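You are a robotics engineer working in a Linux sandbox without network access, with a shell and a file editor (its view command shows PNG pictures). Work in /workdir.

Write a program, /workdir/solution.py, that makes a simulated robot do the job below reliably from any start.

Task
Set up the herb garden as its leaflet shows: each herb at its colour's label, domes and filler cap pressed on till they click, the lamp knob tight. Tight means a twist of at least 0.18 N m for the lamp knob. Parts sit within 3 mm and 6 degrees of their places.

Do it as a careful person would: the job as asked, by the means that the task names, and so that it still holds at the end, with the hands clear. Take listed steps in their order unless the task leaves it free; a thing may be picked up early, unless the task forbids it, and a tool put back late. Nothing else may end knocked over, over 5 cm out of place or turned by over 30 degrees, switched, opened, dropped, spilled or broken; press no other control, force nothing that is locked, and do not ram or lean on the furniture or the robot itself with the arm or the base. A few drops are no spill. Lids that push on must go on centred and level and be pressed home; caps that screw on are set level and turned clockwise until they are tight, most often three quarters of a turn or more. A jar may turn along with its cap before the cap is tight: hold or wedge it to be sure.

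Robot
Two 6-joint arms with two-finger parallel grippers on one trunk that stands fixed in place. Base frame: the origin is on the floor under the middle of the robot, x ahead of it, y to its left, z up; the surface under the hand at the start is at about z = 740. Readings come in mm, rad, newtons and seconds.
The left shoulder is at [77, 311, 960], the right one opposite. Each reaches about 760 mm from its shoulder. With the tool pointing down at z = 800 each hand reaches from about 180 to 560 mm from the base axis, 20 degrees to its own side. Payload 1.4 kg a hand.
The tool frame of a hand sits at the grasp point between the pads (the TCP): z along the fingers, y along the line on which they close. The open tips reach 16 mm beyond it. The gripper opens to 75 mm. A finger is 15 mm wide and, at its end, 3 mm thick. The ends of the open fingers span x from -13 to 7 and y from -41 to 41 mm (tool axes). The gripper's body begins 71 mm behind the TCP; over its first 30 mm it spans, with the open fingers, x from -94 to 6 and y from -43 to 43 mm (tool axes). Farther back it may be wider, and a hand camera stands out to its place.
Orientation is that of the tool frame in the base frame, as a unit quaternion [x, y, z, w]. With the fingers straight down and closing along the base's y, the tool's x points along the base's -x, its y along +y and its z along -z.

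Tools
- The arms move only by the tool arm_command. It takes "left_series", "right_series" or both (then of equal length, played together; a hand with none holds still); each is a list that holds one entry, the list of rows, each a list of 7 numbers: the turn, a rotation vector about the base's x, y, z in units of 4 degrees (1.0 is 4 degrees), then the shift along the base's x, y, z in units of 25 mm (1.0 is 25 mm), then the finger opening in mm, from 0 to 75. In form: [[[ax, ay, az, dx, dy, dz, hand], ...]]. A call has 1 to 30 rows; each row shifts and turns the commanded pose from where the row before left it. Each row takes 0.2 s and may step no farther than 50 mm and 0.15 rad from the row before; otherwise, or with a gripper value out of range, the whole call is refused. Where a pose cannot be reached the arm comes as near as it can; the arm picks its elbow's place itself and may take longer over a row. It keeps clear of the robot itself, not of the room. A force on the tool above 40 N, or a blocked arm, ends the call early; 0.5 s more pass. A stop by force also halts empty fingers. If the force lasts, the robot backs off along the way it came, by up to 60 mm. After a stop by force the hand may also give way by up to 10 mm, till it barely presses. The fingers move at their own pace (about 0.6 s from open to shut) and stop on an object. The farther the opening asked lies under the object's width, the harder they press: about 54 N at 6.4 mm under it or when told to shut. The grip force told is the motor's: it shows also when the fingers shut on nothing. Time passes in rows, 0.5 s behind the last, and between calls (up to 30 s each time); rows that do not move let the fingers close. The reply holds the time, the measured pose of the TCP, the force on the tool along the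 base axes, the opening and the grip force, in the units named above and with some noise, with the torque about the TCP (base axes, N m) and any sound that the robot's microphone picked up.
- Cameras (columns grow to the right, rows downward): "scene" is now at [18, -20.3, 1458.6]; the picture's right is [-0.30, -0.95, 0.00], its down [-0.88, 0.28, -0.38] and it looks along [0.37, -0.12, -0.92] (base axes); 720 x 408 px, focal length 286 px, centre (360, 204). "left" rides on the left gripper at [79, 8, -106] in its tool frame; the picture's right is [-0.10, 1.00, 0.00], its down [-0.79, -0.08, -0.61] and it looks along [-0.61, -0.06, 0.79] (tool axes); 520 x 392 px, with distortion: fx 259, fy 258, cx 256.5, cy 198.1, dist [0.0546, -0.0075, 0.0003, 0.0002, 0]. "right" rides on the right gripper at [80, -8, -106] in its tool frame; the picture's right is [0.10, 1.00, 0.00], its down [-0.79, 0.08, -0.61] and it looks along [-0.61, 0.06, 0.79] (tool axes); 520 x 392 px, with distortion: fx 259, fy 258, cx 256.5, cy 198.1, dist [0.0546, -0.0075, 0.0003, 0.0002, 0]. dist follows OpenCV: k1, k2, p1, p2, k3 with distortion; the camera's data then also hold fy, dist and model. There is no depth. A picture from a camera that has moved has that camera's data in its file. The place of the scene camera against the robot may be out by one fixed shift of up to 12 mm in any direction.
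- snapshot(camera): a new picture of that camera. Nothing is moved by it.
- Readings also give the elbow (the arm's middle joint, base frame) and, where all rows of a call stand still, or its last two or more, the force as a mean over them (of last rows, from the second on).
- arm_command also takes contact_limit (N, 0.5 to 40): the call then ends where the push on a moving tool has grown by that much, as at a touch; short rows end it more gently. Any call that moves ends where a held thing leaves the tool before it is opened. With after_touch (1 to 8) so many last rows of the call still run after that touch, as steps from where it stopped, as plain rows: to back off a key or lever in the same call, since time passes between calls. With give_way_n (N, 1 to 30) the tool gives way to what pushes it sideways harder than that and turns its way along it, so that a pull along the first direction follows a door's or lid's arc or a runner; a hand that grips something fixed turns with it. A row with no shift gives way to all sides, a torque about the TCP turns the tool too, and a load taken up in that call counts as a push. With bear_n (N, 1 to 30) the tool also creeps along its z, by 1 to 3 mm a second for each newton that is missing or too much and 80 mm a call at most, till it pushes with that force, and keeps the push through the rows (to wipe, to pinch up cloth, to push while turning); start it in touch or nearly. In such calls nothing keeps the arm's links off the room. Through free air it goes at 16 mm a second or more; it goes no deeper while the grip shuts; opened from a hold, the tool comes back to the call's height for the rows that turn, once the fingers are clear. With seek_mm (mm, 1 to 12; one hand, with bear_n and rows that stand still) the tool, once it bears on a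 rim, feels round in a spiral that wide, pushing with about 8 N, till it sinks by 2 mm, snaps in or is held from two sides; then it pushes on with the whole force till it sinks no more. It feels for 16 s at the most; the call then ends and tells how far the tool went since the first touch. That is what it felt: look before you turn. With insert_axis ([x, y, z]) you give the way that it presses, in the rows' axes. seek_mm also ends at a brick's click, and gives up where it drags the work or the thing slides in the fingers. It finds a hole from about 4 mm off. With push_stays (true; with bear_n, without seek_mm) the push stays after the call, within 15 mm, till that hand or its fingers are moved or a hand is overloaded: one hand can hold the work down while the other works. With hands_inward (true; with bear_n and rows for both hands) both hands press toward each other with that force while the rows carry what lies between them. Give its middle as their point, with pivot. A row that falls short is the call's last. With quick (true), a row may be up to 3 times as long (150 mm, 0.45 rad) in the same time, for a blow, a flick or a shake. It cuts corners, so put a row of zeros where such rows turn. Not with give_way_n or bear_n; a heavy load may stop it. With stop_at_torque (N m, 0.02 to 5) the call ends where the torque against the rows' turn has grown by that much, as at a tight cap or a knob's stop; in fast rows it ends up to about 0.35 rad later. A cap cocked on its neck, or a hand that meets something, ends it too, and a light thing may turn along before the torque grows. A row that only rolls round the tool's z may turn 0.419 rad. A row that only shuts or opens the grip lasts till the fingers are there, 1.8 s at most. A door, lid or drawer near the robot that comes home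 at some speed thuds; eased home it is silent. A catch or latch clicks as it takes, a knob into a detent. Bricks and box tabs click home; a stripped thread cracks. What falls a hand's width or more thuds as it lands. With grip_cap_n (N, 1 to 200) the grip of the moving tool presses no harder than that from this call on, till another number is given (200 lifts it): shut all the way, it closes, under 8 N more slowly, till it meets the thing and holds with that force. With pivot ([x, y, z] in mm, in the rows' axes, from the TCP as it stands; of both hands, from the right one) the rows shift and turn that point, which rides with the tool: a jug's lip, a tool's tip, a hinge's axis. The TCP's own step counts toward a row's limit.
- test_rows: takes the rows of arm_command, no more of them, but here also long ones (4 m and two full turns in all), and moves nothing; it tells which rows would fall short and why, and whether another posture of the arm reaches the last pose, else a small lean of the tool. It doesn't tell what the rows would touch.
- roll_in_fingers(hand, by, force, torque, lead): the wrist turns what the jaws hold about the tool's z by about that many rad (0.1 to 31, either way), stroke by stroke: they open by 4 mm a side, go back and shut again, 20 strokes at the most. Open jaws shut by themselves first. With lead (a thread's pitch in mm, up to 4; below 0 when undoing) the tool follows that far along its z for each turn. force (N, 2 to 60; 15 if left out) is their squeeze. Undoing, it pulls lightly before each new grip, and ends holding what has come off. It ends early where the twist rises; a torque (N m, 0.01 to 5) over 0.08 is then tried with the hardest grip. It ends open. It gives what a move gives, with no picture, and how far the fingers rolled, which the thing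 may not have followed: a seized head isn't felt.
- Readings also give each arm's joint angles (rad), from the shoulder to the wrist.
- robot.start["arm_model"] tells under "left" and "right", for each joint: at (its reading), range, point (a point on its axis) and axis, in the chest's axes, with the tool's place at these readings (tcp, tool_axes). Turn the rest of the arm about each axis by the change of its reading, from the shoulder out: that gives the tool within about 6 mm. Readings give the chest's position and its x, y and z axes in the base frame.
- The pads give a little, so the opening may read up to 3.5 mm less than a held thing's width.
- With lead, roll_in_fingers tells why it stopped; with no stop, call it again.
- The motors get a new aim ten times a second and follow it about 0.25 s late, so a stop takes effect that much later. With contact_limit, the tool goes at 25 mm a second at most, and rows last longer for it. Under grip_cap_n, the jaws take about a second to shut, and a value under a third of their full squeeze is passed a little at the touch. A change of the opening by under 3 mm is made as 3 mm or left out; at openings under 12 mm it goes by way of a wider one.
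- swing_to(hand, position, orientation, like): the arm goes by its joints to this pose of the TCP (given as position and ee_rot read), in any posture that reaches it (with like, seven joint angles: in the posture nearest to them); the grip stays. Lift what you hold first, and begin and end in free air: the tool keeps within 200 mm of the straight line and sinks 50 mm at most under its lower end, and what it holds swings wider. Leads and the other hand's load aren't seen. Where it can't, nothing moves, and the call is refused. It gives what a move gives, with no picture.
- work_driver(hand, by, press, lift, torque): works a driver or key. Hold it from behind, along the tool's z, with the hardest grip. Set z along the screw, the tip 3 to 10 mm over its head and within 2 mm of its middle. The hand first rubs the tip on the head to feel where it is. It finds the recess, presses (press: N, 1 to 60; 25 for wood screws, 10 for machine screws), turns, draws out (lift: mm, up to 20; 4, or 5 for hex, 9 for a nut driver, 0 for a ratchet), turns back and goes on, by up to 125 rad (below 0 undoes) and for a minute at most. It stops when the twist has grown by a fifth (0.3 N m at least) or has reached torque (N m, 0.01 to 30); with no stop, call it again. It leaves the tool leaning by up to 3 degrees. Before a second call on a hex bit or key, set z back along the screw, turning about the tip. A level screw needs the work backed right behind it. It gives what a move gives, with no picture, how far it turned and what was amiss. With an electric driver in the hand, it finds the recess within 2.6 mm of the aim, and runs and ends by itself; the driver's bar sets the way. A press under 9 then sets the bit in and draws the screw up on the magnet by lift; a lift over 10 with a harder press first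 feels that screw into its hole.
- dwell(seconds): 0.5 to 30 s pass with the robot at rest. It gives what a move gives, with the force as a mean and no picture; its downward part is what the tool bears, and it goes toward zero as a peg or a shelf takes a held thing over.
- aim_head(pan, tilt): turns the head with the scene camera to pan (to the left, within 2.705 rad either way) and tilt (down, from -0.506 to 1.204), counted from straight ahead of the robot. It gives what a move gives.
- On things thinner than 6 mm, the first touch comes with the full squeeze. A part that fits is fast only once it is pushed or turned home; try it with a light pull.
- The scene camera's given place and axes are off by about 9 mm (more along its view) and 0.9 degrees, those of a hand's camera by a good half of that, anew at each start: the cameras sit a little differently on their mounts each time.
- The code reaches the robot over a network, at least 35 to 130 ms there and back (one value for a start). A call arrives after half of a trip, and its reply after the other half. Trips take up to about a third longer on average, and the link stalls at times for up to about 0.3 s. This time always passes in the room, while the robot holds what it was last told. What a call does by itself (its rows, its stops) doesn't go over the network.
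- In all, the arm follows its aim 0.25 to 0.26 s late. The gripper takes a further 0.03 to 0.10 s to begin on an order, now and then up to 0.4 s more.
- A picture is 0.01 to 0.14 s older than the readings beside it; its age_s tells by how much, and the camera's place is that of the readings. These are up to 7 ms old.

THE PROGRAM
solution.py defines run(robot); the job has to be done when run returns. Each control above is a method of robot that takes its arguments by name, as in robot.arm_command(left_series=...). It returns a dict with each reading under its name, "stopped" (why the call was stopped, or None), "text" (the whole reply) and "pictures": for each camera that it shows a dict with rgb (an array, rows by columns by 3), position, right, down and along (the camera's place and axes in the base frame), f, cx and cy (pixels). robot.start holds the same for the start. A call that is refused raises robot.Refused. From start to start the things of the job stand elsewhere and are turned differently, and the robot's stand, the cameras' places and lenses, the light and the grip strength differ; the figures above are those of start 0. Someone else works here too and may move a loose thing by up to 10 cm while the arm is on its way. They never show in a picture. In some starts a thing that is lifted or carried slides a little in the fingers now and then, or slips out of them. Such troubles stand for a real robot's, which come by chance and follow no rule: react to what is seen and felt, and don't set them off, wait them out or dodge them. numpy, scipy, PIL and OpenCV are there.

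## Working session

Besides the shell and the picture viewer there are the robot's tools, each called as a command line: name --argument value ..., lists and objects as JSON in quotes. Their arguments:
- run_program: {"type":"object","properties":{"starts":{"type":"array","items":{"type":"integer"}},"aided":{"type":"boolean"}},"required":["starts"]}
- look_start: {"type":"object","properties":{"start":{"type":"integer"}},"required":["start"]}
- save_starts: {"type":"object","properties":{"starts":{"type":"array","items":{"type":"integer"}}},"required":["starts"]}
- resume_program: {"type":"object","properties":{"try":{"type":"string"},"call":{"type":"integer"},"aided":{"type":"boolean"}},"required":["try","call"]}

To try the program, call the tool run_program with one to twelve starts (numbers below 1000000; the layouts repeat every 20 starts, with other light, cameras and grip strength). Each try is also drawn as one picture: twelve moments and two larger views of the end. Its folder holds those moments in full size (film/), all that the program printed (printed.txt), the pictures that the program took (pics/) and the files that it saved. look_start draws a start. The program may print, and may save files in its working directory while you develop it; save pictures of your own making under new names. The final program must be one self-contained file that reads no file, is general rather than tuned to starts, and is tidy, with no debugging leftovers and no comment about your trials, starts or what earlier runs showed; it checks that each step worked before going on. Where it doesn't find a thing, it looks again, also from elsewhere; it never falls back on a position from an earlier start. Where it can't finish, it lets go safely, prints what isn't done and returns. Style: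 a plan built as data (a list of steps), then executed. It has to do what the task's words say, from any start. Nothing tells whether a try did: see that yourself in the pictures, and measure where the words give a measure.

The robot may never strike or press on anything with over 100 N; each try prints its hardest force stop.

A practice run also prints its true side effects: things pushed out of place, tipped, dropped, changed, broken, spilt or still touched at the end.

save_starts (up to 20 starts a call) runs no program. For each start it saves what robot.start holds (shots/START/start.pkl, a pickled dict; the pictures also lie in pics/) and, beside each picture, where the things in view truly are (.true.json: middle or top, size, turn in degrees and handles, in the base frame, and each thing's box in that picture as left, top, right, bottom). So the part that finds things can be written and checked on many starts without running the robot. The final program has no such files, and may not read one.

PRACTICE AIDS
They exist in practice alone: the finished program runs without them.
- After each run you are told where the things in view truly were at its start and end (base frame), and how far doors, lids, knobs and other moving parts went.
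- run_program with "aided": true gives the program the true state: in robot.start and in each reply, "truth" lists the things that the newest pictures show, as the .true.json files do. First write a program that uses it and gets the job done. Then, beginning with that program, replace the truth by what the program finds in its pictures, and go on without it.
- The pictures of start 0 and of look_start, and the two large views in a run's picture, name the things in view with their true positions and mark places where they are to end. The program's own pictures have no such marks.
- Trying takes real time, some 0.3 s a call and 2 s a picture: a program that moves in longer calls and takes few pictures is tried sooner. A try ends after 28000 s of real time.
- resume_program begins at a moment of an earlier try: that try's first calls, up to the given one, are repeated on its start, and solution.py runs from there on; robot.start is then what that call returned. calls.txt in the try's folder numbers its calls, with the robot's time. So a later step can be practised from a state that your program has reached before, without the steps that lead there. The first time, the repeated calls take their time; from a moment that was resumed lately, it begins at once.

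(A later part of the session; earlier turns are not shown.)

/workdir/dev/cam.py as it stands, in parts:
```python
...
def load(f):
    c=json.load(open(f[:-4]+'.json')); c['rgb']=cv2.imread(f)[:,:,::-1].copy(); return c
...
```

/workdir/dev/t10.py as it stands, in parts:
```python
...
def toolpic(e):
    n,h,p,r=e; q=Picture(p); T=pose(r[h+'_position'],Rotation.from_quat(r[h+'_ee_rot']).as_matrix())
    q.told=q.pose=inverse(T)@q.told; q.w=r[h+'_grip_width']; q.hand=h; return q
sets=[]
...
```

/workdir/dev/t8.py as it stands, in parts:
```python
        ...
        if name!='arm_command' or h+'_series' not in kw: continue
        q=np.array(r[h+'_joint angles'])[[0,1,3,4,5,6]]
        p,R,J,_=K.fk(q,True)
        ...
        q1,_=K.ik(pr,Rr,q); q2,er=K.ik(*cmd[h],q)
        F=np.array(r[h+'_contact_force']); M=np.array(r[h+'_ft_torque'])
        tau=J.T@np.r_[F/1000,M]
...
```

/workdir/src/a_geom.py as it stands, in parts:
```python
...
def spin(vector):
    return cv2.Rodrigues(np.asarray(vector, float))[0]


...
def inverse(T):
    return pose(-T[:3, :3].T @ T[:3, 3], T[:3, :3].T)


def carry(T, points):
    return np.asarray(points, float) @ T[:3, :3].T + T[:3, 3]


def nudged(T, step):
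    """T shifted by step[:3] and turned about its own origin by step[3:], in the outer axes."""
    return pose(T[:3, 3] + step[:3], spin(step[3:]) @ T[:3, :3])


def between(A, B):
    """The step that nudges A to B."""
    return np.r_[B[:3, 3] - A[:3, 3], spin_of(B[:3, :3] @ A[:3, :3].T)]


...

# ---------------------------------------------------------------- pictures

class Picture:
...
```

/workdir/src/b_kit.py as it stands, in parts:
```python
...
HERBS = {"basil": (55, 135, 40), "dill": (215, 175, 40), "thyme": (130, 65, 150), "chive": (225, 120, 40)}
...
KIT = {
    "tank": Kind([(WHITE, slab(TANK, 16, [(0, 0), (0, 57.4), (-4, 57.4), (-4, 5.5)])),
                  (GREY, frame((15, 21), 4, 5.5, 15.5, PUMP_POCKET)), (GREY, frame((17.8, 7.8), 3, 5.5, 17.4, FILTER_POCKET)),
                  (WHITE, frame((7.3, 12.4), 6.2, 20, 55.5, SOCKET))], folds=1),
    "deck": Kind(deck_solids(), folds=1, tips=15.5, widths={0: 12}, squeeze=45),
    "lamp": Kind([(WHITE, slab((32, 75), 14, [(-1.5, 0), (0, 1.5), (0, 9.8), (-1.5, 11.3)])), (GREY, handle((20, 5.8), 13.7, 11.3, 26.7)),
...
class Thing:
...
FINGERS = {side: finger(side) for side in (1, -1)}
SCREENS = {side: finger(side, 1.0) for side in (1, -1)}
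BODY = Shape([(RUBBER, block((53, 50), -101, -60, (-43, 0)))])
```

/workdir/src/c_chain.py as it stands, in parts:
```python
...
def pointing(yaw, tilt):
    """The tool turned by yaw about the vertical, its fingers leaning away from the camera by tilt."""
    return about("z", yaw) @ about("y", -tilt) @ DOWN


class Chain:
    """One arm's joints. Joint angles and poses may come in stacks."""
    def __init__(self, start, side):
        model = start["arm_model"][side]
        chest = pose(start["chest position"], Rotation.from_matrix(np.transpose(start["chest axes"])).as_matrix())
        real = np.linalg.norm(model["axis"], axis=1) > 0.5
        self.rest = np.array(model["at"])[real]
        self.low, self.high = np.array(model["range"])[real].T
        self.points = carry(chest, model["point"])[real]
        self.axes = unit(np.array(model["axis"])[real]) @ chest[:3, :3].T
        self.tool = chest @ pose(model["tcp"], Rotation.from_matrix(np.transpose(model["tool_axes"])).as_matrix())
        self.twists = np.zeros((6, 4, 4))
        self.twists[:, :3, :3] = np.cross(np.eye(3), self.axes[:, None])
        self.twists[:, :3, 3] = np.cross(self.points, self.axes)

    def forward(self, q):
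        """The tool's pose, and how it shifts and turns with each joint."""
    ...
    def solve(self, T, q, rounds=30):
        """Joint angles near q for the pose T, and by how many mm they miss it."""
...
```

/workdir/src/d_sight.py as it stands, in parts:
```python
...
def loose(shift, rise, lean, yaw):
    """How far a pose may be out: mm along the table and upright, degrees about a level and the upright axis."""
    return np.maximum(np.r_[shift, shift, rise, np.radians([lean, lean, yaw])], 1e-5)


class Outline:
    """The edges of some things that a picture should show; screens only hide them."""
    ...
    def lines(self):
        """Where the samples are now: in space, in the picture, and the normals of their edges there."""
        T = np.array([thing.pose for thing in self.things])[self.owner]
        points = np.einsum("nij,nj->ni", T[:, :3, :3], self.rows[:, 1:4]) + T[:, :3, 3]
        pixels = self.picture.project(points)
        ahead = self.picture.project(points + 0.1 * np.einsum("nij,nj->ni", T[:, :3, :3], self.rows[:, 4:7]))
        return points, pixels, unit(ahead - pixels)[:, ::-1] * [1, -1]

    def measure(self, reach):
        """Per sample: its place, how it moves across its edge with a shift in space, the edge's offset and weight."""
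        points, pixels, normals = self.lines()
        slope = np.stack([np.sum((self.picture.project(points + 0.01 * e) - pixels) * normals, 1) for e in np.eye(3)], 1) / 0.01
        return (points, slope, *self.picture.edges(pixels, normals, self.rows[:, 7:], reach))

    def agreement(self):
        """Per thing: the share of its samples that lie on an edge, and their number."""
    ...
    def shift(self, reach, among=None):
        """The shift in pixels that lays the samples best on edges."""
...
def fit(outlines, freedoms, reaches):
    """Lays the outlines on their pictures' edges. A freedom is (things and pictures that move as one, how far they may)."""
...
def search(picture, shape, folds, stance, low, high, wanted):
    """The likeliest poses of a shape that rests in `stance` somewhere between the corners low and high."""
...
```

```bash
cd /workdir; cat > src/e_arm.py <<'E'
from c_chain import *

# ---------------------------------------------------------------- moving a soft arm

STIFFNESS = np.array([80.0, 80, 80, 10, 10, 10])          # N m per rad
SLACK = np.array([3.5, 10, 6, 5, 4.5, 4.5]) / 1000        # rad by which friction makes a joint trail its aim


class Trouble(Exception):
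    """A step did not go as it should."""


class Arm:
    """Poses are true ones: the joints' readings plus the offsets that the hand's camera last showed."""

    def __init__(self, robot, side):
        self.robot, self.side, self.sign = robot, side, 1 if side == "left" else -1
        self.chain = Chain(robot.start, side)
        self.offset, self.way, self.lead = np.zeros(6), np.zeros(6, int), np.outer([0, 1, -1], SLACK)
        self.read(robot.start)
        self.aim, self.opening = self.pose, 75
        self.mount = inverse(self.pose) @ Picture(robot.start["pictures"][side]).told
        self.held = self.grasp = None
        self.heard = ""

    def read(self, reply):
        self.q = np.array(reply[self.side + "_joint angles"])[self.chain.real]
        self.width, self.force = reply[self.side + "_grip_width"], np.array(reply[self.side + "_contact_force"])
        self.torque = np.array(reply[self.side + "_ft_torque"])

    @property
    def pose(self):
        return self.chain.forward(self.q + self.offset)[0]

    def correct(self, true_pose):
        self.offset = self.chain.solve(true_pose, self.q + self.offset)[0] - self.q

    def play(self, aims, rest=1, **options):
        """Commands these poses one after the other."""
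        rows = []
        for aim in aims:
            step = between(self.aim, aim)
            n = int(max(np.linalg.norm(step[:3]) / 48, np.linalg.norm(step[3:]) / 0.145)) + 1
            rows += [[*(np.degrees(step[3:]) / 4 / n).tolist(), *(step[:3] / 25 / n).tolist(), float(self.opening)]] * n
            self.aim = aim
        rows += [[0.0] * 6 + [float(self.opening)]] * rest
        for first in range(0, len(rows), 30):
            reply = self.robot.arm_command(**{self.side + "_series": [rows[first:first + 30]]}, **options)
            self.read(reply)
            self.heard += reply["text"]
            if self.held:
                self.held.pose = self.pose @ self.grasp
            if reply["stopped"]:
                self.aim = self.chain.forward(self.q + self.lead[self.way, range(6)])[0]
                raise Trouble(f"the {self.side} arm stopped: {reply['stopped']}")

    def follow(self, poses, loads=None, rest=1):
        """One pose a row, each joint led by its friction; loads are what the tool is to exert (N, N m)."""
        path, miss = self.chain.solve(np.array(poses), self.q + self.offset)
        if miss.max() > 3:
            raise Trouble(f"the {self.side} arm does not reach")
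        aims, turning = [], self.q.copy()
        for k, q in enumerate(path - self.offset):
            ahead = path[min(k + 1, len(path) - 1)] - self.offset - turning
            moves = np.abs(ahead) > 0.0008
            self.way, turning = np.where(moves, np.sign(ahead), self.way).astype(int), np.where(moves, q, turning)
            aims.append(q + self.lead[self.way, range(6)])
            if loads is not None:
                aims[-1] += (loads[k] * np.repeat([0.001, 1], 3)) @ self.chain.forward(path[k])[1] / STIFFNESS
        self.play(self.chain.forward(np.array(aims))[0], rest)
        return path[-1] - self.offset - self.q

    def line(self, goal, pace):
        """Poses on the straight way to the goal, at most `pace` mm apart, easing in at the end."""
        start = self.pose
        step = between(start, goal)
        n = int(max(np.linalg.norm(step[:3]), 250 * np.linalg.norm(step[3:])) / pace * 1.4) + 1
        return [nudged(start, step * (1 - (1 - k / n) ** 1.4)) for k in range(1, n + 1)]

    def glide(self, poses):
        """Follows poses through free air, and learns from where the joints come to rest."""
        short = np.clip(self.follow(poses), -0.012, 0.012)
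        self.lead[1:] += np.where(self.way == [[1], [-1]], 0.6, 0.3) * short
        middle, half = self.lead[1:].mean(0), np.clip((self.lead[1] - self.lead[-1]) / 2, 0.5 * SLACK, 2.2 * SLACK)
        self.lead = middle + np.outer([0, 1, -1], half)

    def settle(self, goal, within, pace=12, point=(0, 0, 0), tries=5):
        """Goes to the goal, till the given point of the tool is within so many mm of its place."""
        for _ in range(tries):
            miss = carry(self.pose, point) - carry(goal, point)
            if np.hypot(*miss[:2]) < within and abs(miss[2]) < 0.6 + within and np.linalg.norm(between(self.pose, goal)[3:]) < 0.02 * within:
                break
            self.glide(self.line(goal, pace))

    def fingers(self, opening, squeeze=None):
        self.opening = opening
        self.play([], 2, **({"grip_cap_n": squeeze} if squeeze else {}))
E
sed -i 's/        real = np.linalg.norm(model\["axis"\], axis=1) > 0.5/        self.real = real = np.linalg.norm(model["axis"], axis=1) > 0.5/' src/c_chain.py
cat > solution.py <<'E'
import sys; sys.path[:0]=['/workdir/src','/workdir/dev']
from e_arm import *
import pickle
np.set_printoptions(precision=1,suppress=True)
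def run(robot):
    log=[]; A={h:Arm(robot,h) for h in ('left','right')}; out=[]
    def snap(c,name):
        p=dict(robot.snapshot(camera=c)['pictures'][c]); a=A.get(c)
        log.append((name,c,p,None if a is None else (a.pose,a.mount,a.width)))
    def to(a,p,yaw,tilt):
        g=pose(p,pointing(yaw,tilt)); a.glide(a.line(g,30)); out.append(between(g,a.pose)[:3])
    for a in A.values(): to(a,[300,a.sign*370,1020],0,0)
    robot.aim_head(pan=0.0,tilt=0.95); snap('scene','scene')
    for a in A.values():
        for p,yaw,tilt,g in (([350,a.sign*200,990],0,12,0),([380,a.sign*230,910],0,8,75),([480,a.sign*230,930],0,15,30),([370,a.sign*30,920],0,12,0)):
            a.opening=g; to(a,p,yaw,tilt); a.fingers(g); snap(a.side,'survey')
        rng=np.random.default_rng(0); E=[]
        for k in range(10):
            g=nudged(a.pose,np.r_[rng.normal(size=3)*(8 if k%2 else 1.5),0,0,0]); e=[]
            for j in range(3): a.glide(a.line(g,12)); e.append(between(g,a.pose)[:3])
            E.append(e)
        print(a.side,np.sqrt(np.mean(np.square(E),0)).round(2).tolist(),(a.lead[1:]*1000).round().tolist())
        to(a,[300,a.sign*370,1020],0,0)
    print(np.sqrt(np.mean(np.square(out),0)))
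    pickle.dump(log,open('log.pkl','wb'))
E
```

```text
(no output)
```

run_program --starts '[0,3,10,11,12]'

```text
start 0: the program ran to its end; ended at 103 s after 90 calls; force stops 0; side effects: none; picture: runs/010_start0/film.png
truly, at the start (base frame, mm): water pump middle [510.0, 265.0, 771.0], turned -90.0 degrees; pump filter middle [510.0, 191.0, 766.0], turned -90.0 degrees; grow deck middle [393.0, -40.0, 763.0], turned -90.0 degrees; grow basket middle [434.0, 265.0, 773.0], turned -90.0 degrees; basil plug middle [357.0, 118.0, 777.0], turned -90.0 degrees; grow basket middle [434.0, 191.0, 773.0], turned -90.0 degrees; dill plug middle [417.0, 118.0, 777.0], turned -90.0 degrees; grow basket middle [362.0, 265.0, 773.0], turned -90.0 degrees; thyme plug middle [477.0, 118.0, 777.0], turned -90.0 degrees; grow basket middle [362.0, 191.0, 773.0], turned -90.0 degrees; chive plug middle [537.0, 118.0, 777.0], turned -90.0 degrees; lamp mast middle [617.0, 125.0, 833.0], turned -90.0 degrees; grow lamp middle [570.0, -280.0, 762.0], turned -90.0 degrees; filler cap middle [582.0, 265.0, 759.0], turned -90.0 degrees; grow dome middle [360.0, -215.0, 767.0], turned -90.0 degrees; grow dome middle [360.0, -297.0, 767.0], turned -90.0 degrees
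truly, at the end (base frame, mm): water pump middle [510.0, 265.0, 771.0], turned -90.0 degrees; pump filter middle [510.0, 191.0, 766.0], turned -90.0 degrees; grow deck middle [393.0, -40.0, 763.0], turned -90.0 degrees; grow basket middle [434.0, 265.0, 773.0], turned -90.0 degrees; basil plug middle [357.0, 118.0, 777.0], turned -90.0 degrees; grow basket middle [434.0, 191.0, 773.0], turned -90.0 degrees; dill plug middle [417.0, 118.0, 777.0], turned -90.0 degrees; grow basket middle [362.0, 265.0, 773.0], turned -90.0 degrees; thyme plug middle [477.0, 118.0, 777.0], turned -90.0 degrees; grow basket middle [362.0, 191.0, 773.0], turned -90.0 degrees; chive plug middle [537.0, 118.0, 777.0], turned -90.0 degrees; lamp mast middle [617.0, 125.0, 833.0], turned -90.0 degrees; grow lamp middle [570.0, -280.0, 762.0], turned -90.0 degrees; filler cap middle [582.0, 265.0, 759.0], turned -90.0 degrees; grow dome middle [360.0, -215.0, 767.0], turned -90.0 degrees; grow dome middle [360.0, -297.0, 767.0], turned -90.0 degrees
left [[1.06, 1.21, 0.87], [0.87, 0.43, 0.5], [0.83, 0.57, 0.77]] [[4.0, 10.0, -3.0, 10.0, 6.0, 7.0], [-1.0, -8.0, -9.0, 2.0, 1.0, -2.0]]
right [[0.92, 0.72, 1.68], [1.14, 0.27, 1.08], [0.71, 0.86, 0.91]] [[2.0, 9.0, 2.0, 3.0, 3.0, 4.0], [-2.0, -13.0, -7.0, -3.0, -3.0, -4.0]]
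[1.1 1.2 1.4]

start 3: the program ran to its end; ended at 98 s after 90 calls; force stops 0; side effects: none; picture: runs/010_start3/film.png
truly, at the start (base frame, mm): water pump middle [510.0, 265.0, 771.0], turned -90.0 degrees; pump filter middle [510.0, 191.0, 766.0], turned -90.0 degrees; grow deck middle [393.0, -40.0, 763.0], turned -90.0 degrees; grow basket middle [434.0, 265.0, 773.0], turned -90.0 degrees; basil plug middle [357.0, 118.0, 777.0], turned -90.0 degrees; grow basket middle [434.0, 191.0, 773.0], turned -90.0 degrees; dill plug middle [417.0, 118.0, 777.0], turned -90.0 degrees; grow basket middle [362.0, 265.0, 773.0], turned -90.0 degrees; thyme plug middle [477.0, 118.0, 777.0], turned -90.0 degrees; grow basket middle [362.0, 191.0, 773.0], turned -90.0 degrees; chive plug middle [537.0, 118.0, 777.0], turned -90.0 degrees; lamp mast middle [617.0, 125.0, 833.0], turned -90.0 degrees; grow lamp middle [570.0, -280.0, 762.0], turned -90.0 degrees; filler cap middle [582.0, 265.0, 759.0], turned -90.0 degrees; grow dome middle [360.0, -215.0, 767.0], turned -90.0 degrees; grow dome middle [360.0, -297.0, 767.0], turned -90.0 degrees
truly, at the end (base frame, mm): water pump middle [510.0, 265.0, 771.0], turned -90.0 degrees; pump filter middle [510.0, 191.0, 766.0], turned -90.0 degrees; grow deck middle [393.0, -40.0, 763.0], turned -90.0 degrees; grow basket middle [434.0, 265.0, 773.0], turned -90.0 degrees; basil plug middle [357.0, 118.0, 777.0], turned -90.0 degrees; grow basket middle [434.0, 191.0, 773.0], turned -90.0 degrees; dill plug middle [417.0, 118.0, 777.0], turned -90.0 degrees; grow basket middle [362.0, 265.0, 773.0], turned -90.0 degrees; thyme plug middle [477.0, 118.0, 777.0], turned -90.0 degrees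; grow basket middle [362.0, 191.0, 773.0], turned -90.0 degrees; chive plug middle [537.0, 118.0, 777.0], turned -90.0 degrees; lamp mast middle [617.0, 125.0, 833.0], turned -90.0 degrees; grow lamp middle [570.0, -280.0, 762.0], turned -90.0 degrees; filler cap middle [582.0, 265.0, 759.0], turned -90.0 degrees; grow dome middle [360.0, -215.0, 767.0], turned -90.0 degrees; grow dome middle [360.0, -297.0, 767.0], turned -90.0 degrees
left [[0.68, 1.37, 1.26], [0.7, 1.1, 0.89], [0.44, 0.8, 0.91]] [[4.0, 8.0, 6.0, 4.0, 4.0, 8.0], [-4.0, -17.0, -5.0, -4.0, -2.0, -2.0]]
right [[0.42, 0.8, 0.87], [0.48, 0.67, 0.68], [0.51, 0.68, 0.42]] [[3.0, 9.0, 7.0, 4.0, 5.0, 6.0], [-1.0, -16.0, -7.0, -4.0, -1.0, 1.0]]
[0.8 0.8 1.5]

start 10: the program ran to its end; ended at 101 s after 90 calls; force stops 0; side effects: none; picture: runs/010_start10/film.png
truly, at the start (base frame, mm): water pump middle [510.0, 265.0, 771.0], turned -90.0 degrees; pump filter middle [510.0, 191.0, 766.0], turned -90.0 degrees; grow deck middle [393.0, -40.0, 763.0], turned -90.0 degrees; grow basket middle [434.0, 265.0, 773.0], turned -90.0 degrees; basil plug middle [357.0, 118.0, 777.0], turned -90.0 degrees; grow basket middle [434.0, 191.0, 773.0], turned -90.0 degrees; dill plug middle [417.0, 118.0, 777.0], turned -90.0 degrees; grow basket middle [362.0, 265.0, 773.0], turned -90.0 degrees; thyme plug middle [477.0, 118.0, 777.0], turned -90.0 degrees; grow basket middle [362.0, 191.0, 773.0], turned -90.0 degrees; chive plug middle [537.0, 118.0, 777.0], turned -90.0 degrees; lamp mast middle [617.0, 125.0, 833.0], turned -90.0 degrees; grow lamp middle [570.0, -280.0, 762.0], turned -90.0 degrees; filler cap middle [582.0, 265.0, 759.0], turned -90.0 degrees; grow dome middle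 [360.0, -215.0, 767.0], turned -90.0 degrees; grow dome middle [360.0, -297.0, 767.0], turned -90.0 degrees
truly, at the end (base frame, mm): water pump middle [510.0, 265.0, 771.0], turned -90.0 degrees; pump filter middle [510.0, 191.0, 766.0], turned -90.0 degrees; grow deck middle [393.0, -40.0, 763.0], turned -90.0 degrees; grow basket middle [434.0, 265.0, 773.0], turned -90.0 degrees; basil plug middle [357.0, 118.0, 777.0], turned -90.0 degrees; grow basket middle [434.0, 191.0, 773.0], turned -90.0 degrees; dill plug middle [417.0, 118.0, 777.0], turned -90.0 degrees; grow basket middle [362.0, 265.0, 773.0], turned -90.0 degrees; thyme plug middle [477.0, 118.0, 777.0], turned -90.0 degrees; grow basket middle [362.0, 191.0, 773.0], turned -90.0 degrees; chive plug middle [537.0, 118.0, 777.0], turned -90.0 degrees; lamp mast middle [617.0, 125.0, 833.0], turned -90.0 degrees; grow lamp middle [570.0, -280.0, 762.0], turned -90.0 degrees; filler cap middle [582.0, 265.0, 759.0], turned -90.0 degrees; grow dome middle [360.0, -215.0, 767.0], turned -90.0 degrees; grow dome middle [360.0, -297.0, 767.0], turned -90.0 degrees
left [[0.94, 0.96, 0.88], [0.55, 0.57, 1.03], [0.82, 0.44, 0.92]] [[4.0, 13.0, 5.0, 2.0, 3.0, 4.0], [-1.0, -11.0, -4.0, -5.0, -6.0, -3.0]]
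right [[0.74, 0.75, 1.36], [0.66, 0.65, 1.05], [0.82, 0.65, 0.89]] [[2.0, 11.0, 1.0, 3.0, 0.0, 5.0], [-4.0, -11.0, -7.0, -2.0, -5.0, -6.0]]
[1.1 1.2 1.2]

start 11: the program ran to its end; ended at 105 s after 90 calls; force stops 0; side effects: none; picture: runs/010_start11/film.png
truly, at the start (base frame, mm): water pump middle [510.0, 265.0, 771.0], turned -90.0 degrees; pump filter middle [510.0, 191.0, 766.0], turned -90.0 degrees; grow deck middle [393.0, -40.0, 763.0], turned -90.0 degrees; grow basket middle [434.0, 265.0, 773.0], turned -90.0 degrees; basil plug middle [357.0, 118.0, 777.0], turned -90.0 degrees; grow basket middle [434.0, 191.0, 773.0], turned -90.0 degrees; dill plug middle [417.0, 118.0, 777.0], turned -90.0 degrees; grow basket middle [362.0, 265.0, 773.0], turned -90.0 degrees; thyme plug middle [477.0, 118.0, 777.0], turned -90.0 degrees; grow basket middle [362.0, 191.0, 773.0], turned -90.0 degrees; chive plug middle [537.0, 118.0, 777.0], turned -90.0 degrees; lamp mast middle [617.0, 125.0, 833.0], turned -90.0 degrees; grow lamp middle [570.0, -280.0, 762.0], turned -90.0 degrees; filler cap middle [582.0, 265.0, 759.0], turned -90.0 degrees; grow dome middle [360.0, -215.0, 767.0], turned -90.0 degrees; grow dome middle [360.0, -297.0, 767.0], turned -90.0 degrees
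truly, at the end (base frame, mm): water pump middle [510.0, 265.0, 771.0], turned -90.0 degrees; pump filter middle [510.0, 191.0, 766.0], turned -90.0 degrees; grow deck middle [393.0, -40.0, 763.0], turned -90.0 degrees; grow basket middle [434.0, 265.0, 773.0], turned -90.0 degrees; basil plug middle [357.0, 118.0, 777.0], turned -90.0 degrees; grow basket middle [434.0, 191.0, 773.0], turned -90.0 degrees; dill plug middle [417.0, 118.0, 777.0], turned -90.0 degrees; grow basket middle [362.0, 265.0, 773.0], turned -90.0 degrees; thyme plug middle [477.0, 118.0, 777.0], turned -90.0 degrees; grow basket middle [362.0, 191.0, 773.0], turned -90.0 degrees; chive plug middle [537.0, 118.0, 777.0], turned -90.0 degrees; lamp mast middle [617.0, 125.0, 833.0], turned -90.0 degrees; grow lamp middle [570.0, -280.0, 762.0], turned -90.0 degrees; filler cap middle [582.0, 265.0, 759.0], turned -90.0 degrees; grow dome middle [360.0, -215.0, 767.0], turned -90.0 degrees; grow dome middle [360.0, -297.0, 767.0], turned -90.0 degrees
left [[0.77, 0.69, 0.98], [0.97, 0.88, 0.84], [0.44, 1.02, 1.29]] [[3.0, 10.0, 9.0, -3.0, 6.0, 6.0], [-3.0, -15.0, -5.0, -9.0, -0.0, -4.0]]
right [[0.96, 0.81, 1.39], [1.0, 0.46, 1.05], [0.78, 0.87, 0.81]] [[5.0, 11.0, 6.0, 2.0, 5.0, 6.0], [-1.0, -10.0, -7.0, -4.0, 0.0, -2.0]]
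[0.9 0.8 0.9]

start 12: the program ran to its end; ended at 100 s after 90 calls; force stops 0; side effects: none; picture: runs/010_start12/film.png
truly, at the start (base frame, mm): water pump middle [510.0, 265.0, 771.0], turned -90.0 degrees; pump filter middle [510.0, 191.0, 766.0], turned -90.0 degrees; grow deck middle [393.0, -40.0, 763.0], turned -90.0 degrees; grow basket middle [434.0, 265.0, 773.0], turned -90.0 degrees; basil plug middle [357.0, 118.0, 777.0], turned -90.0 degrees; grow basket middle [434.0, 191.0, 773.0], turned -90.0 degrees; dill plug middle [417.0, 118.0, 777.0], turned -90.0 degrees; grow basket middle [362.0, 265.0, 773.0], turned -90.0 degrees; thyme plug middle [477.0, 118.0, 777.0], turned -90.0 degrees; grow basket middle [362.0, 191.0, 773.0], turned -90.0 degrees; chive plug middle [537.0, 118.0, 777.0], turned -90.0 degrees; lamp mast middle [617.0, 125.0, 833.0], turned -90.0 degrees; grow lamp middle [570.0, -280.0, 762.0], turned -90.0 degrees; filler cap middle [582.0, 265.0, 759.0], turned -90.0 degrees; grow dome middle [360.0, -215.0, 767.0], turned -90.0 degrees; grow dome middle [360.0, -297.0, 767.0], turned -90.0 degrees
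truly, at the end (base frame, mm): water pump middle [510.0, 265.0, 771.0], turned -90.0 degrees; pump filter middle [510.0, 191.0, 766.0], turned -90.0 degrees; grow deck middle [393.0, -40.0, 763.0], turned -90.0 degrees; grow basket middle [434.0, 265.0, 773.0], turned -90.0 degrees; basil plug middle [357.0, 118.0, 777.0], turned -90.0 degrees; grow basket middle [434.0, 191.0, 773.0], turned -90.0 degrees; dill plug middle [417.0, 118.0, 777.0], turned -90.0 degrees; grow basket middle [362.0, 265.0, 773.0], turned -90.0 degrees; thyme plug middle [477.0, 118.0, 777.0], turned -90.0 degrees; grow basket middle [362.0, 191.0, 773.0], turned -90.0 degrees; chive plug middle [537.0, 118.0, 777.0], turned -90.0 degrees; lamp mast middle [617.0, 125.0, 833.0], turned -90.0 degrees; grow lamp middle [570.0, -280.0, 762.0], turned -90.0 degrees; filler cap middle [582.0, 265.0, 759.0], turned -90.0 degrees; grow dome middle [360.0, -215.0, 767.0], turned -90.0 degrees; grow dome middle [360.0, -297.0, 767.0], turned -90.0 degrees
left [[0.89, 1.06, 1.04], [0.71, 0.43, 0.61], [0.78, 0.61, 1.03]] [[2.0, 8.0, 6.0, 1.0, 3.0, 3.0], [-3.0, -16.0, -5.0, -7.0, -3.0, -7.0]]
right [[0.85, 1.14, 1.56], [0.73, 0.38, 0.91], [0.79, 0.32, 0.8]] [[3.0, 7.0, 8.0, 6.0, 4.0, 5.0], [-2.0, -14.0, -4.0, -4.0, -2.0, -4.0]]
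[0.7 0.9 0.8]
```

```bash
cd /workdir; cat > dev/t14.py <<'E'
import sys; sys.path[:0]=['/workdir/src']
from d_sight import *
import pickle,time
TRUE={'deck':[(393,-40)],'tank':[(558,-40)],'pump':[(510,265)],'filter':[(510,191)],'cap':[(582,265)],'knob':[(582,191)],'mast':[(617,125)],'lamp':[(537.4,-280)],'basket':[(x,y) for x in (362,434) for y in (191,265)],'dome':[(x,y) for x in (360,442) for y in (-215,-297)],**{n:[(x,118)] for x,n in zip((357,417,477,537),HERBS)}}
for a in sys.argv[1:]:
    s,i=map(int,a.split(':'))
    L=pickle.load(open(f'/workdir/runs/010_start{s}/log.pkl','rb')); p=Picture(L[i][2]); t0=time.time(); out=''
    for n,k in KIT.items():
        if not k.count: continue
        R=search(p,k.shape,k.folds,pose((0,0,749)),(320,-390),(660,310),k.count)
        good=[0]*k.count; bad=0
        for sc,T in R:
            d=np.linalg.norm(np.array(TRUE[n])-T[:2,3],axis=1); yaw=np.degrees(np.arctan2(T[1,0],T[0,0]))
            if d.min()<36:
                if k.folds!=1 or abs(yaw)<15: good[d.argmin()]=max(good[d.argmin()],sc)
                else: bad=max(bad,sc)
            else: bad=max(bad,sc)
        out+=' %s %s/%d'%(n[:4],','.join('%d'%(100*g) for g in good),100*bad)
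    print(a,out,'%.0fs'%(time.time()-t0))
E
export OMP_NUM_THREADS=1; (python dev/t14.py 3:0 10:0 11:0 3:1 3:5 & python dev/t14.py 10:1 10:5 11:2 11:3 11:6; wait); python - <<'E'
import pickle,cv2,numpy as np
ims=[]
for s,idx in ((10,(0,1,2,3,4,5,6,7)),(11,(1,))):
    L=pickle.load(open(f'/workdir/runs/010_start{s}/log.pkl','rb'))
    for i in idx:
        im=L[i][2]['rgb'][:,:,::-1]; ims.append(im[:392,100:620] if i==0 else im[::-1,::-1])
cv2.imwrite('pics/m.png',np.vstack([np.hstack(ims[i:i+3]) for i in (0,3,6)]))
E
```

```text
10:1  tank 0/21 deck 44/35 lamp 0/36 mast 0/24 pump 58/37 filt 57/26 bask 0,52,0,57/22 basi 52/22 dill 64/37 thym 36/22 chiv 56/39 cap 50/32 knob 0/74 dome 0,0,0,0/44 7s
10:5  tank 0/11 deck 0/32 lamp 82/52 mast 23/19 pump 0/38 filt 41/26 bask 0,0,0,0/33 basi 0/28 dill 54/36 thym 0/28 chiv 52/38 cap 49/32 knob 0/46 dome 0,0,0,0/45 8s
11:2  tank 13/17 deck 0/28 lamp 0/30 mast 0/11 pump 49/37 filt 55/17 bask 44,38,0,0/21 basi 0/33 dill 62/49 thym 0/34 chiv 46/50 cap 37/28 knob 0/69 dome 0,0,0,0/42 6s
11:3  tank 5/12 deck 0/26 lamp 0/27 mast 0/60 pump 0/38 filt 66/19 bask 0,0,0,0/23 basi 0/27 dill 0/39 thym 0/25 chiv 66/27 cap 52/35 knob 0/48 dome 0,0,0,0/23 3s
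11:6  tank 0/24 deck 0/8 lamp 0/40 mast 0/18 pump 0/43 filt 0/13 bask 0,0,0,0/27 basi 0/36 dill 0/49 thym 0/37 chiv 0/51 cap 0/9 knob 0/46 dome 0,0,0,0/25 6s
3:0  tank 0/30 deck 55/14 lamp 84/46 mast 0/44 pump 65/46 filt 60/34 bask 58,0,0,61/43 basi 47/25 dill 62/29 thym 38/24 chiv 55/27 cap 57/27 knob 41/73 dome 26,37,0,0/44 9s
10:0  tank 31/26 deck 58/11 lamp 83/44 mast 0/33 pump 66/42 filt 59/38 bask 64,63,62,59/39 basi 45/27 dill 59/28 thym 42/26 chiv 58/28 cap 59/30 knob 0/71 dome 29,39,0,0/34 8s
11:0  tank 0/13 deck 54/14 lamp 71/39 mast 0/23 pump 52/43 filt 54/30 bask 0,0,0,0/29 basi 25/25 dill 52/27 thym 24/23 chiv 52/28 cap 55/26 knob 0/66 dome 0,20,0,0/29 8s
3:1  tank 0/10 deck 32/24 lamp 0/21 mast 0/17 pump 54/44 filt 37/25 bask 0,0,45,54/21 basi 45/23 dill 64/38 thym 38/23 chiv 58/40 cap 51/28 knob 36/73 dome 0,0,0,0/57 6s
3:5  tank 0/13 deck 0/26 lamp 71/51 mast 0/22 pump 0/38 filt 42/23 bask 0,0,0,0/36 basi 0/29 dill 57/40 thym 28/28 chiv 51/41 cap 49/32 knob 0/46 dome 0,0,0,0/39 7s
```

View /workdir/pics/m.png

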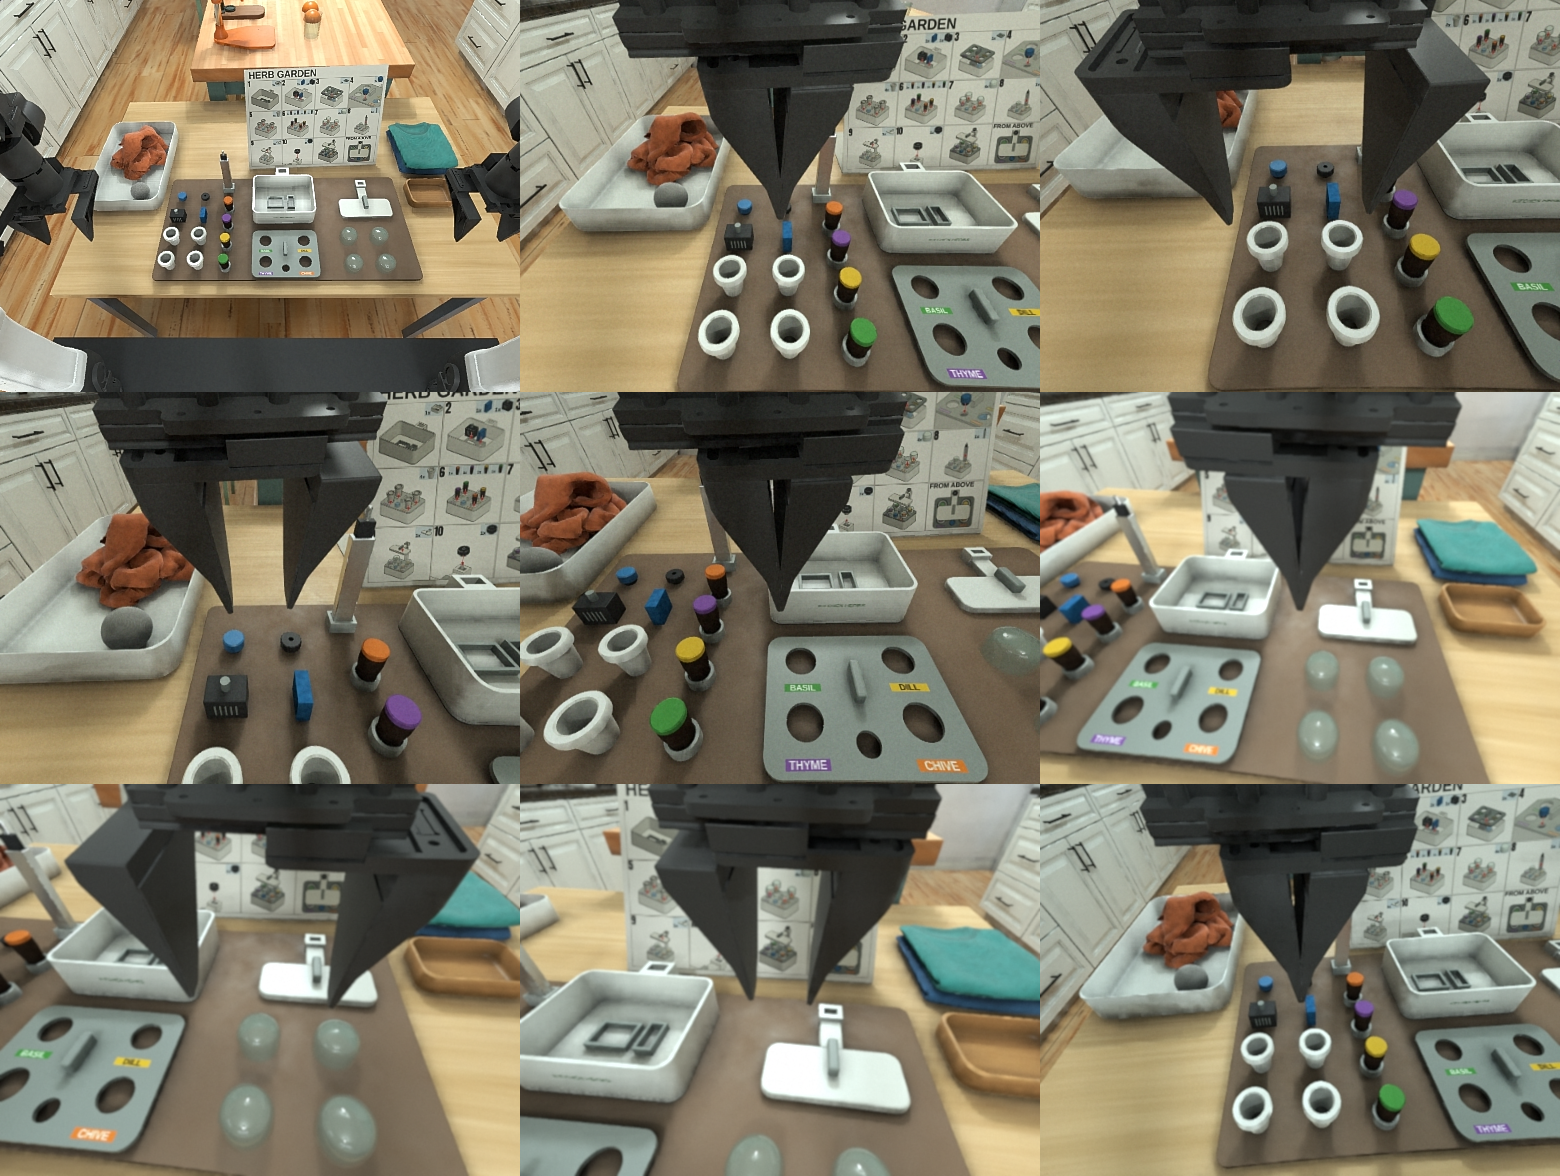

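```bash
cd /workdir; cat > dev/vis.py <<'E'
import sys; sys.path[:0]=['/workdir/src']
from d_sight import *
import pickle,time
np.set_printoptions(precision=2,suppress=True,linewidth=170)
TRUE={'deck':[(393,-40)],'tank':[(558.2,-40)],'pump':[(510,265)],'filter':[(510,191)],'cap':[(582,265)],'knob':[(582,191)],'mast':[(617,125)],'stand':[(617,125)],'lamp':[(537.4,-280)],'basket':[(x,y) for x in (362,434) for y in (191,265)],'dome':[(x,y) for x in (360,442) for y in (-215,-297)],**{n:[(x,118)] for x,n in zip((357,417,477,537),HERBS)},'holder':[(x,118) for x in (357,417,477,537)]}
def layout(): return [Thing(n,pose((x,y,749))) for n,v in TRUE.items() for x,y in v]
def screens(T,w): return [Thing('f',T@pose((0,s*w/2,0)),SCREENS[s]) for s in (1,-1)]+[Thing('b',T,BODY)]
def draw(o,sc=2,flip=True):
    im=cv2.resize(o.picture.rgb[:,:,::-1],None,fx=sc,fy=sc,interpolation=cv2.INTER_CUBIC)
    if len(o.rows):
        px=o.lines()[1]; off,w=o.measure(2)[2:]
        for p,a,b in zip(px,off,w): cv2.circle(im,tuple(np.round(((p+0.5)*sc-0.5)*8).astype(int).tolist()),int(4*sc),(0,255,0) if b>0 and abs(a)<0.8 else (0,0,255),-1,cv2.LINE_AA,3)
    return im[::-1,::-1].copy() if flip else im
def grid(ims,cols):
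    ims=list(ims); h=max(i.shape[0] for i in ims); w=max(i.shape[1] for i in ims)
    ims=[np.pad(i,((0,h-i.shape[0]),(0,w-i.shape[1]),(0,0))) for i in ims]
    while len(ims)%cols: ims.append(np.zeros_like(ims[0]))
    return np.vstack([np.hstack(ims[i:i+cols]) for i in range(0,len(ims),cols)])
E
cat > dev/t15.py <<'E'
from vis import *
out=[];ims=[]
for s in (0,3,10,11,12):
    L=pickle.load(open(f'/workdir/runs/010_start{s}/log.pkl','rb')); mounts={}
    for h in ('left','right'):
        E=[e for e in L if e[1]==h][:3]; P=[Picture(e[2]) for e in E]; t0=time.time()
        for p,e in zip(P,E): p.pose=e[3][1]
        def mk(): return [Outline(p,[Thing('f',pose((0,k*e[3][2]/2,0)),FINGERS[k]) for k in (1,-1)],[Thing('b',np.eye(4),BODY)]) for p,e in zip(P,E)]
        O=mk(); sh=O[0].shift(24); 
        for p in P: p.pose=p.pose@pose(np.r_[-sh*120/259,0])
        for re in ((8,6,5,4),(3,2,2)): O=mk(); fit(O,[(P,loose(4,4,0.4,0.4))],re)
        mounts[h]=P[0].pose; d=between(E[0][3][1],P[0].pose)
        print(s,h,d[:3],np.degrees(d[3:]),np.array([v[0] for o in O for v in o.agreement().values()]),'%.1fs'%(time.time()-t0))
    for n,h,d,a in L:
        p=Picture(d); th=layout(); t0=time.time()
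        sc=lambda: screens(p.pose@inverse(mounts[h]),a[2]) if a else []
        if a: p.pose=a[0]@mounts[h]
        sh=Outline(p,th,sc()).shift(26); p.pose=p.pose@pose(turn=spin([sh[1]/290,-sh[0]/290,0]))
        for re in ((8,6,4),(3,2,2)): o=Outline(p,th,sc()); fit([o],[([p],loose(8,8,3,3))],re)
        out.append((s,h,d,p.pose,sc(),{(t.name,*t.pose[:2,3]):v for t,v in o.agreement().items()}))
        if s==11 and len(ims)<7: ims.append(draw(o,1.5,bool(a))[:588,:780])
print('%.2f'%(time.time()-t0))
import collections; A=collections.defaultdict(list)
for o in out:
    for k,(a,n) in o[5].items():
        if n>12: A[k[0],o[1]=='scene'].append(a)
for k in sorted(A): print(k,len(A[k]),np.percentile(A[k],[0,10,50,100]))
pickle.dump(out,open('survey.pkl','wb')); cv2.imwrite('/workdir/pics/m.png',grid([ims[i] for i in (1,2,5,6)],2))
E
cd dev; OMP_NUM_THREADS=1 python t15.py
```

```text
0 left [ 1.7  -1.78 -1.5 ] [ 0.26 -0.26  0.04] [0.35 0.35 0.82 0.92 0.9  0.83] 0.0s
0 right [ 4.42 -0.49 -5.23] [ 0.31 -0.23 -0.  ] [0.66 0.51 0.91 0.8  0.94 0.83] 0.0s
3 left [-1.33 -4.64 -0.78] [-0.48 -0.03  0.05] [0.47 0.36 0.84 0.81 0.92 0.93] 0.0s
3 right [ 7.3   1.73 -1.89] [-0.03 -0.3   0.43] [0.36 0.46 0.92 0.82 0.93 0.88] 0.0s
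10 left [ 1.34 -2.09 -1.26] [ 0.18  0.34 -0.15] [0.51 0.29 0.85 0.81 0.9  0.94] 0.0s
10 right [ 2.91 -0.35  0.29] [-0.   -0.09  0.28] [0.47 0.52 0.92 0.74 0.88 0.77] 0.0s
11 left [ 5.05 -1.69 -2.06] [-0.33 -0.43  0.07] [0.5  0.5  0.81 0.84 0.82 0.86] 0.0s
11 right [-7.34  0.13  7.31] [ 0.22 -0.37 -0.08] [0.4  0.49 0.92 0.83 0.89 0.79] 0.0s
12 left [ 1.81 -0.82 -1.39] [-0.1  -0.12  0.1 ] [0.3  0.45 0.83 0.83 0.89 0.82] 0.0s
12 right [-10.9    0.08   7.42] [-0.43 -0.37 -0.84] [0.35 0.36 0.91 0.88 0.96 0.74] 0.0s
0.09
('basil', False) 20 [0.12 0.74 0.85 0.96]
('basil', True) 4 [0.57 0.63 0.77 0.82]
('basket', False) 79 [0.17 0.66 0.77 1.  ]
('basket', True) 20 [0.88 0.91 0.97 1.  ]
('cap', False) 13 [0.83 1.   1.   1.  ]
('chive', False) 28 [0.05 0.27 0.93 1.  ]
('chive', True) 4 [0.87 0.89 0.93 1.  ]
('deck', False) 40 [0.23 0.44 0.86 0.97]
('deck', True) 5 [0.93 0.93 0.98 1.  ]
('dill', False) 26 [0.17 0.92 0.96 1.  ]
('dill', True) 4 [1. 1. 1. 1.]
('dome', False) 57 [0.   0.07 0.28 0.47]
('filter', False) 30 [0.06 0.8  0.96 1.  ]
('filter', True) 5 [1. 1. 1. 1.]
('holder', False) 104 [0.02 0.33 0.85 1.  ]
('holder', True) 4 [0.77 0.79 0.83 0.93]
('knob', False) 20 [0.25 0.31 0.47 0.67]
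('lamp', False) 30 [0.14 0.2  0.83 0.99]
('lamp', True) 5 [0.7  0.72 0.95 0.98]
('mast', False) 31 [0.02 0.07 0.19 0.44]
('mast', True) 5 [0.53 0.54 0.64 0.67]
('pump', False) 25 [0.21 0.8  0.9  0.98]
('pump', True) 5 [0.84 0.87 0.96 1.  ]
('stand', False) 37 [0.08 0.26 0.69 0.97]
('stand', True) 5 [0.81 0.81 0.83 1.  ]
('tank', False) 40 [0.26 0.42 0.8  0.98]
('tank', True) 5 [0.83 0.84 0.86 0.92]
('thyme', False) 30 [0.13 0.58 0.88 1.  ]
('thyme', True) 4 [0.63 0.66 0.83 1.  ]
```

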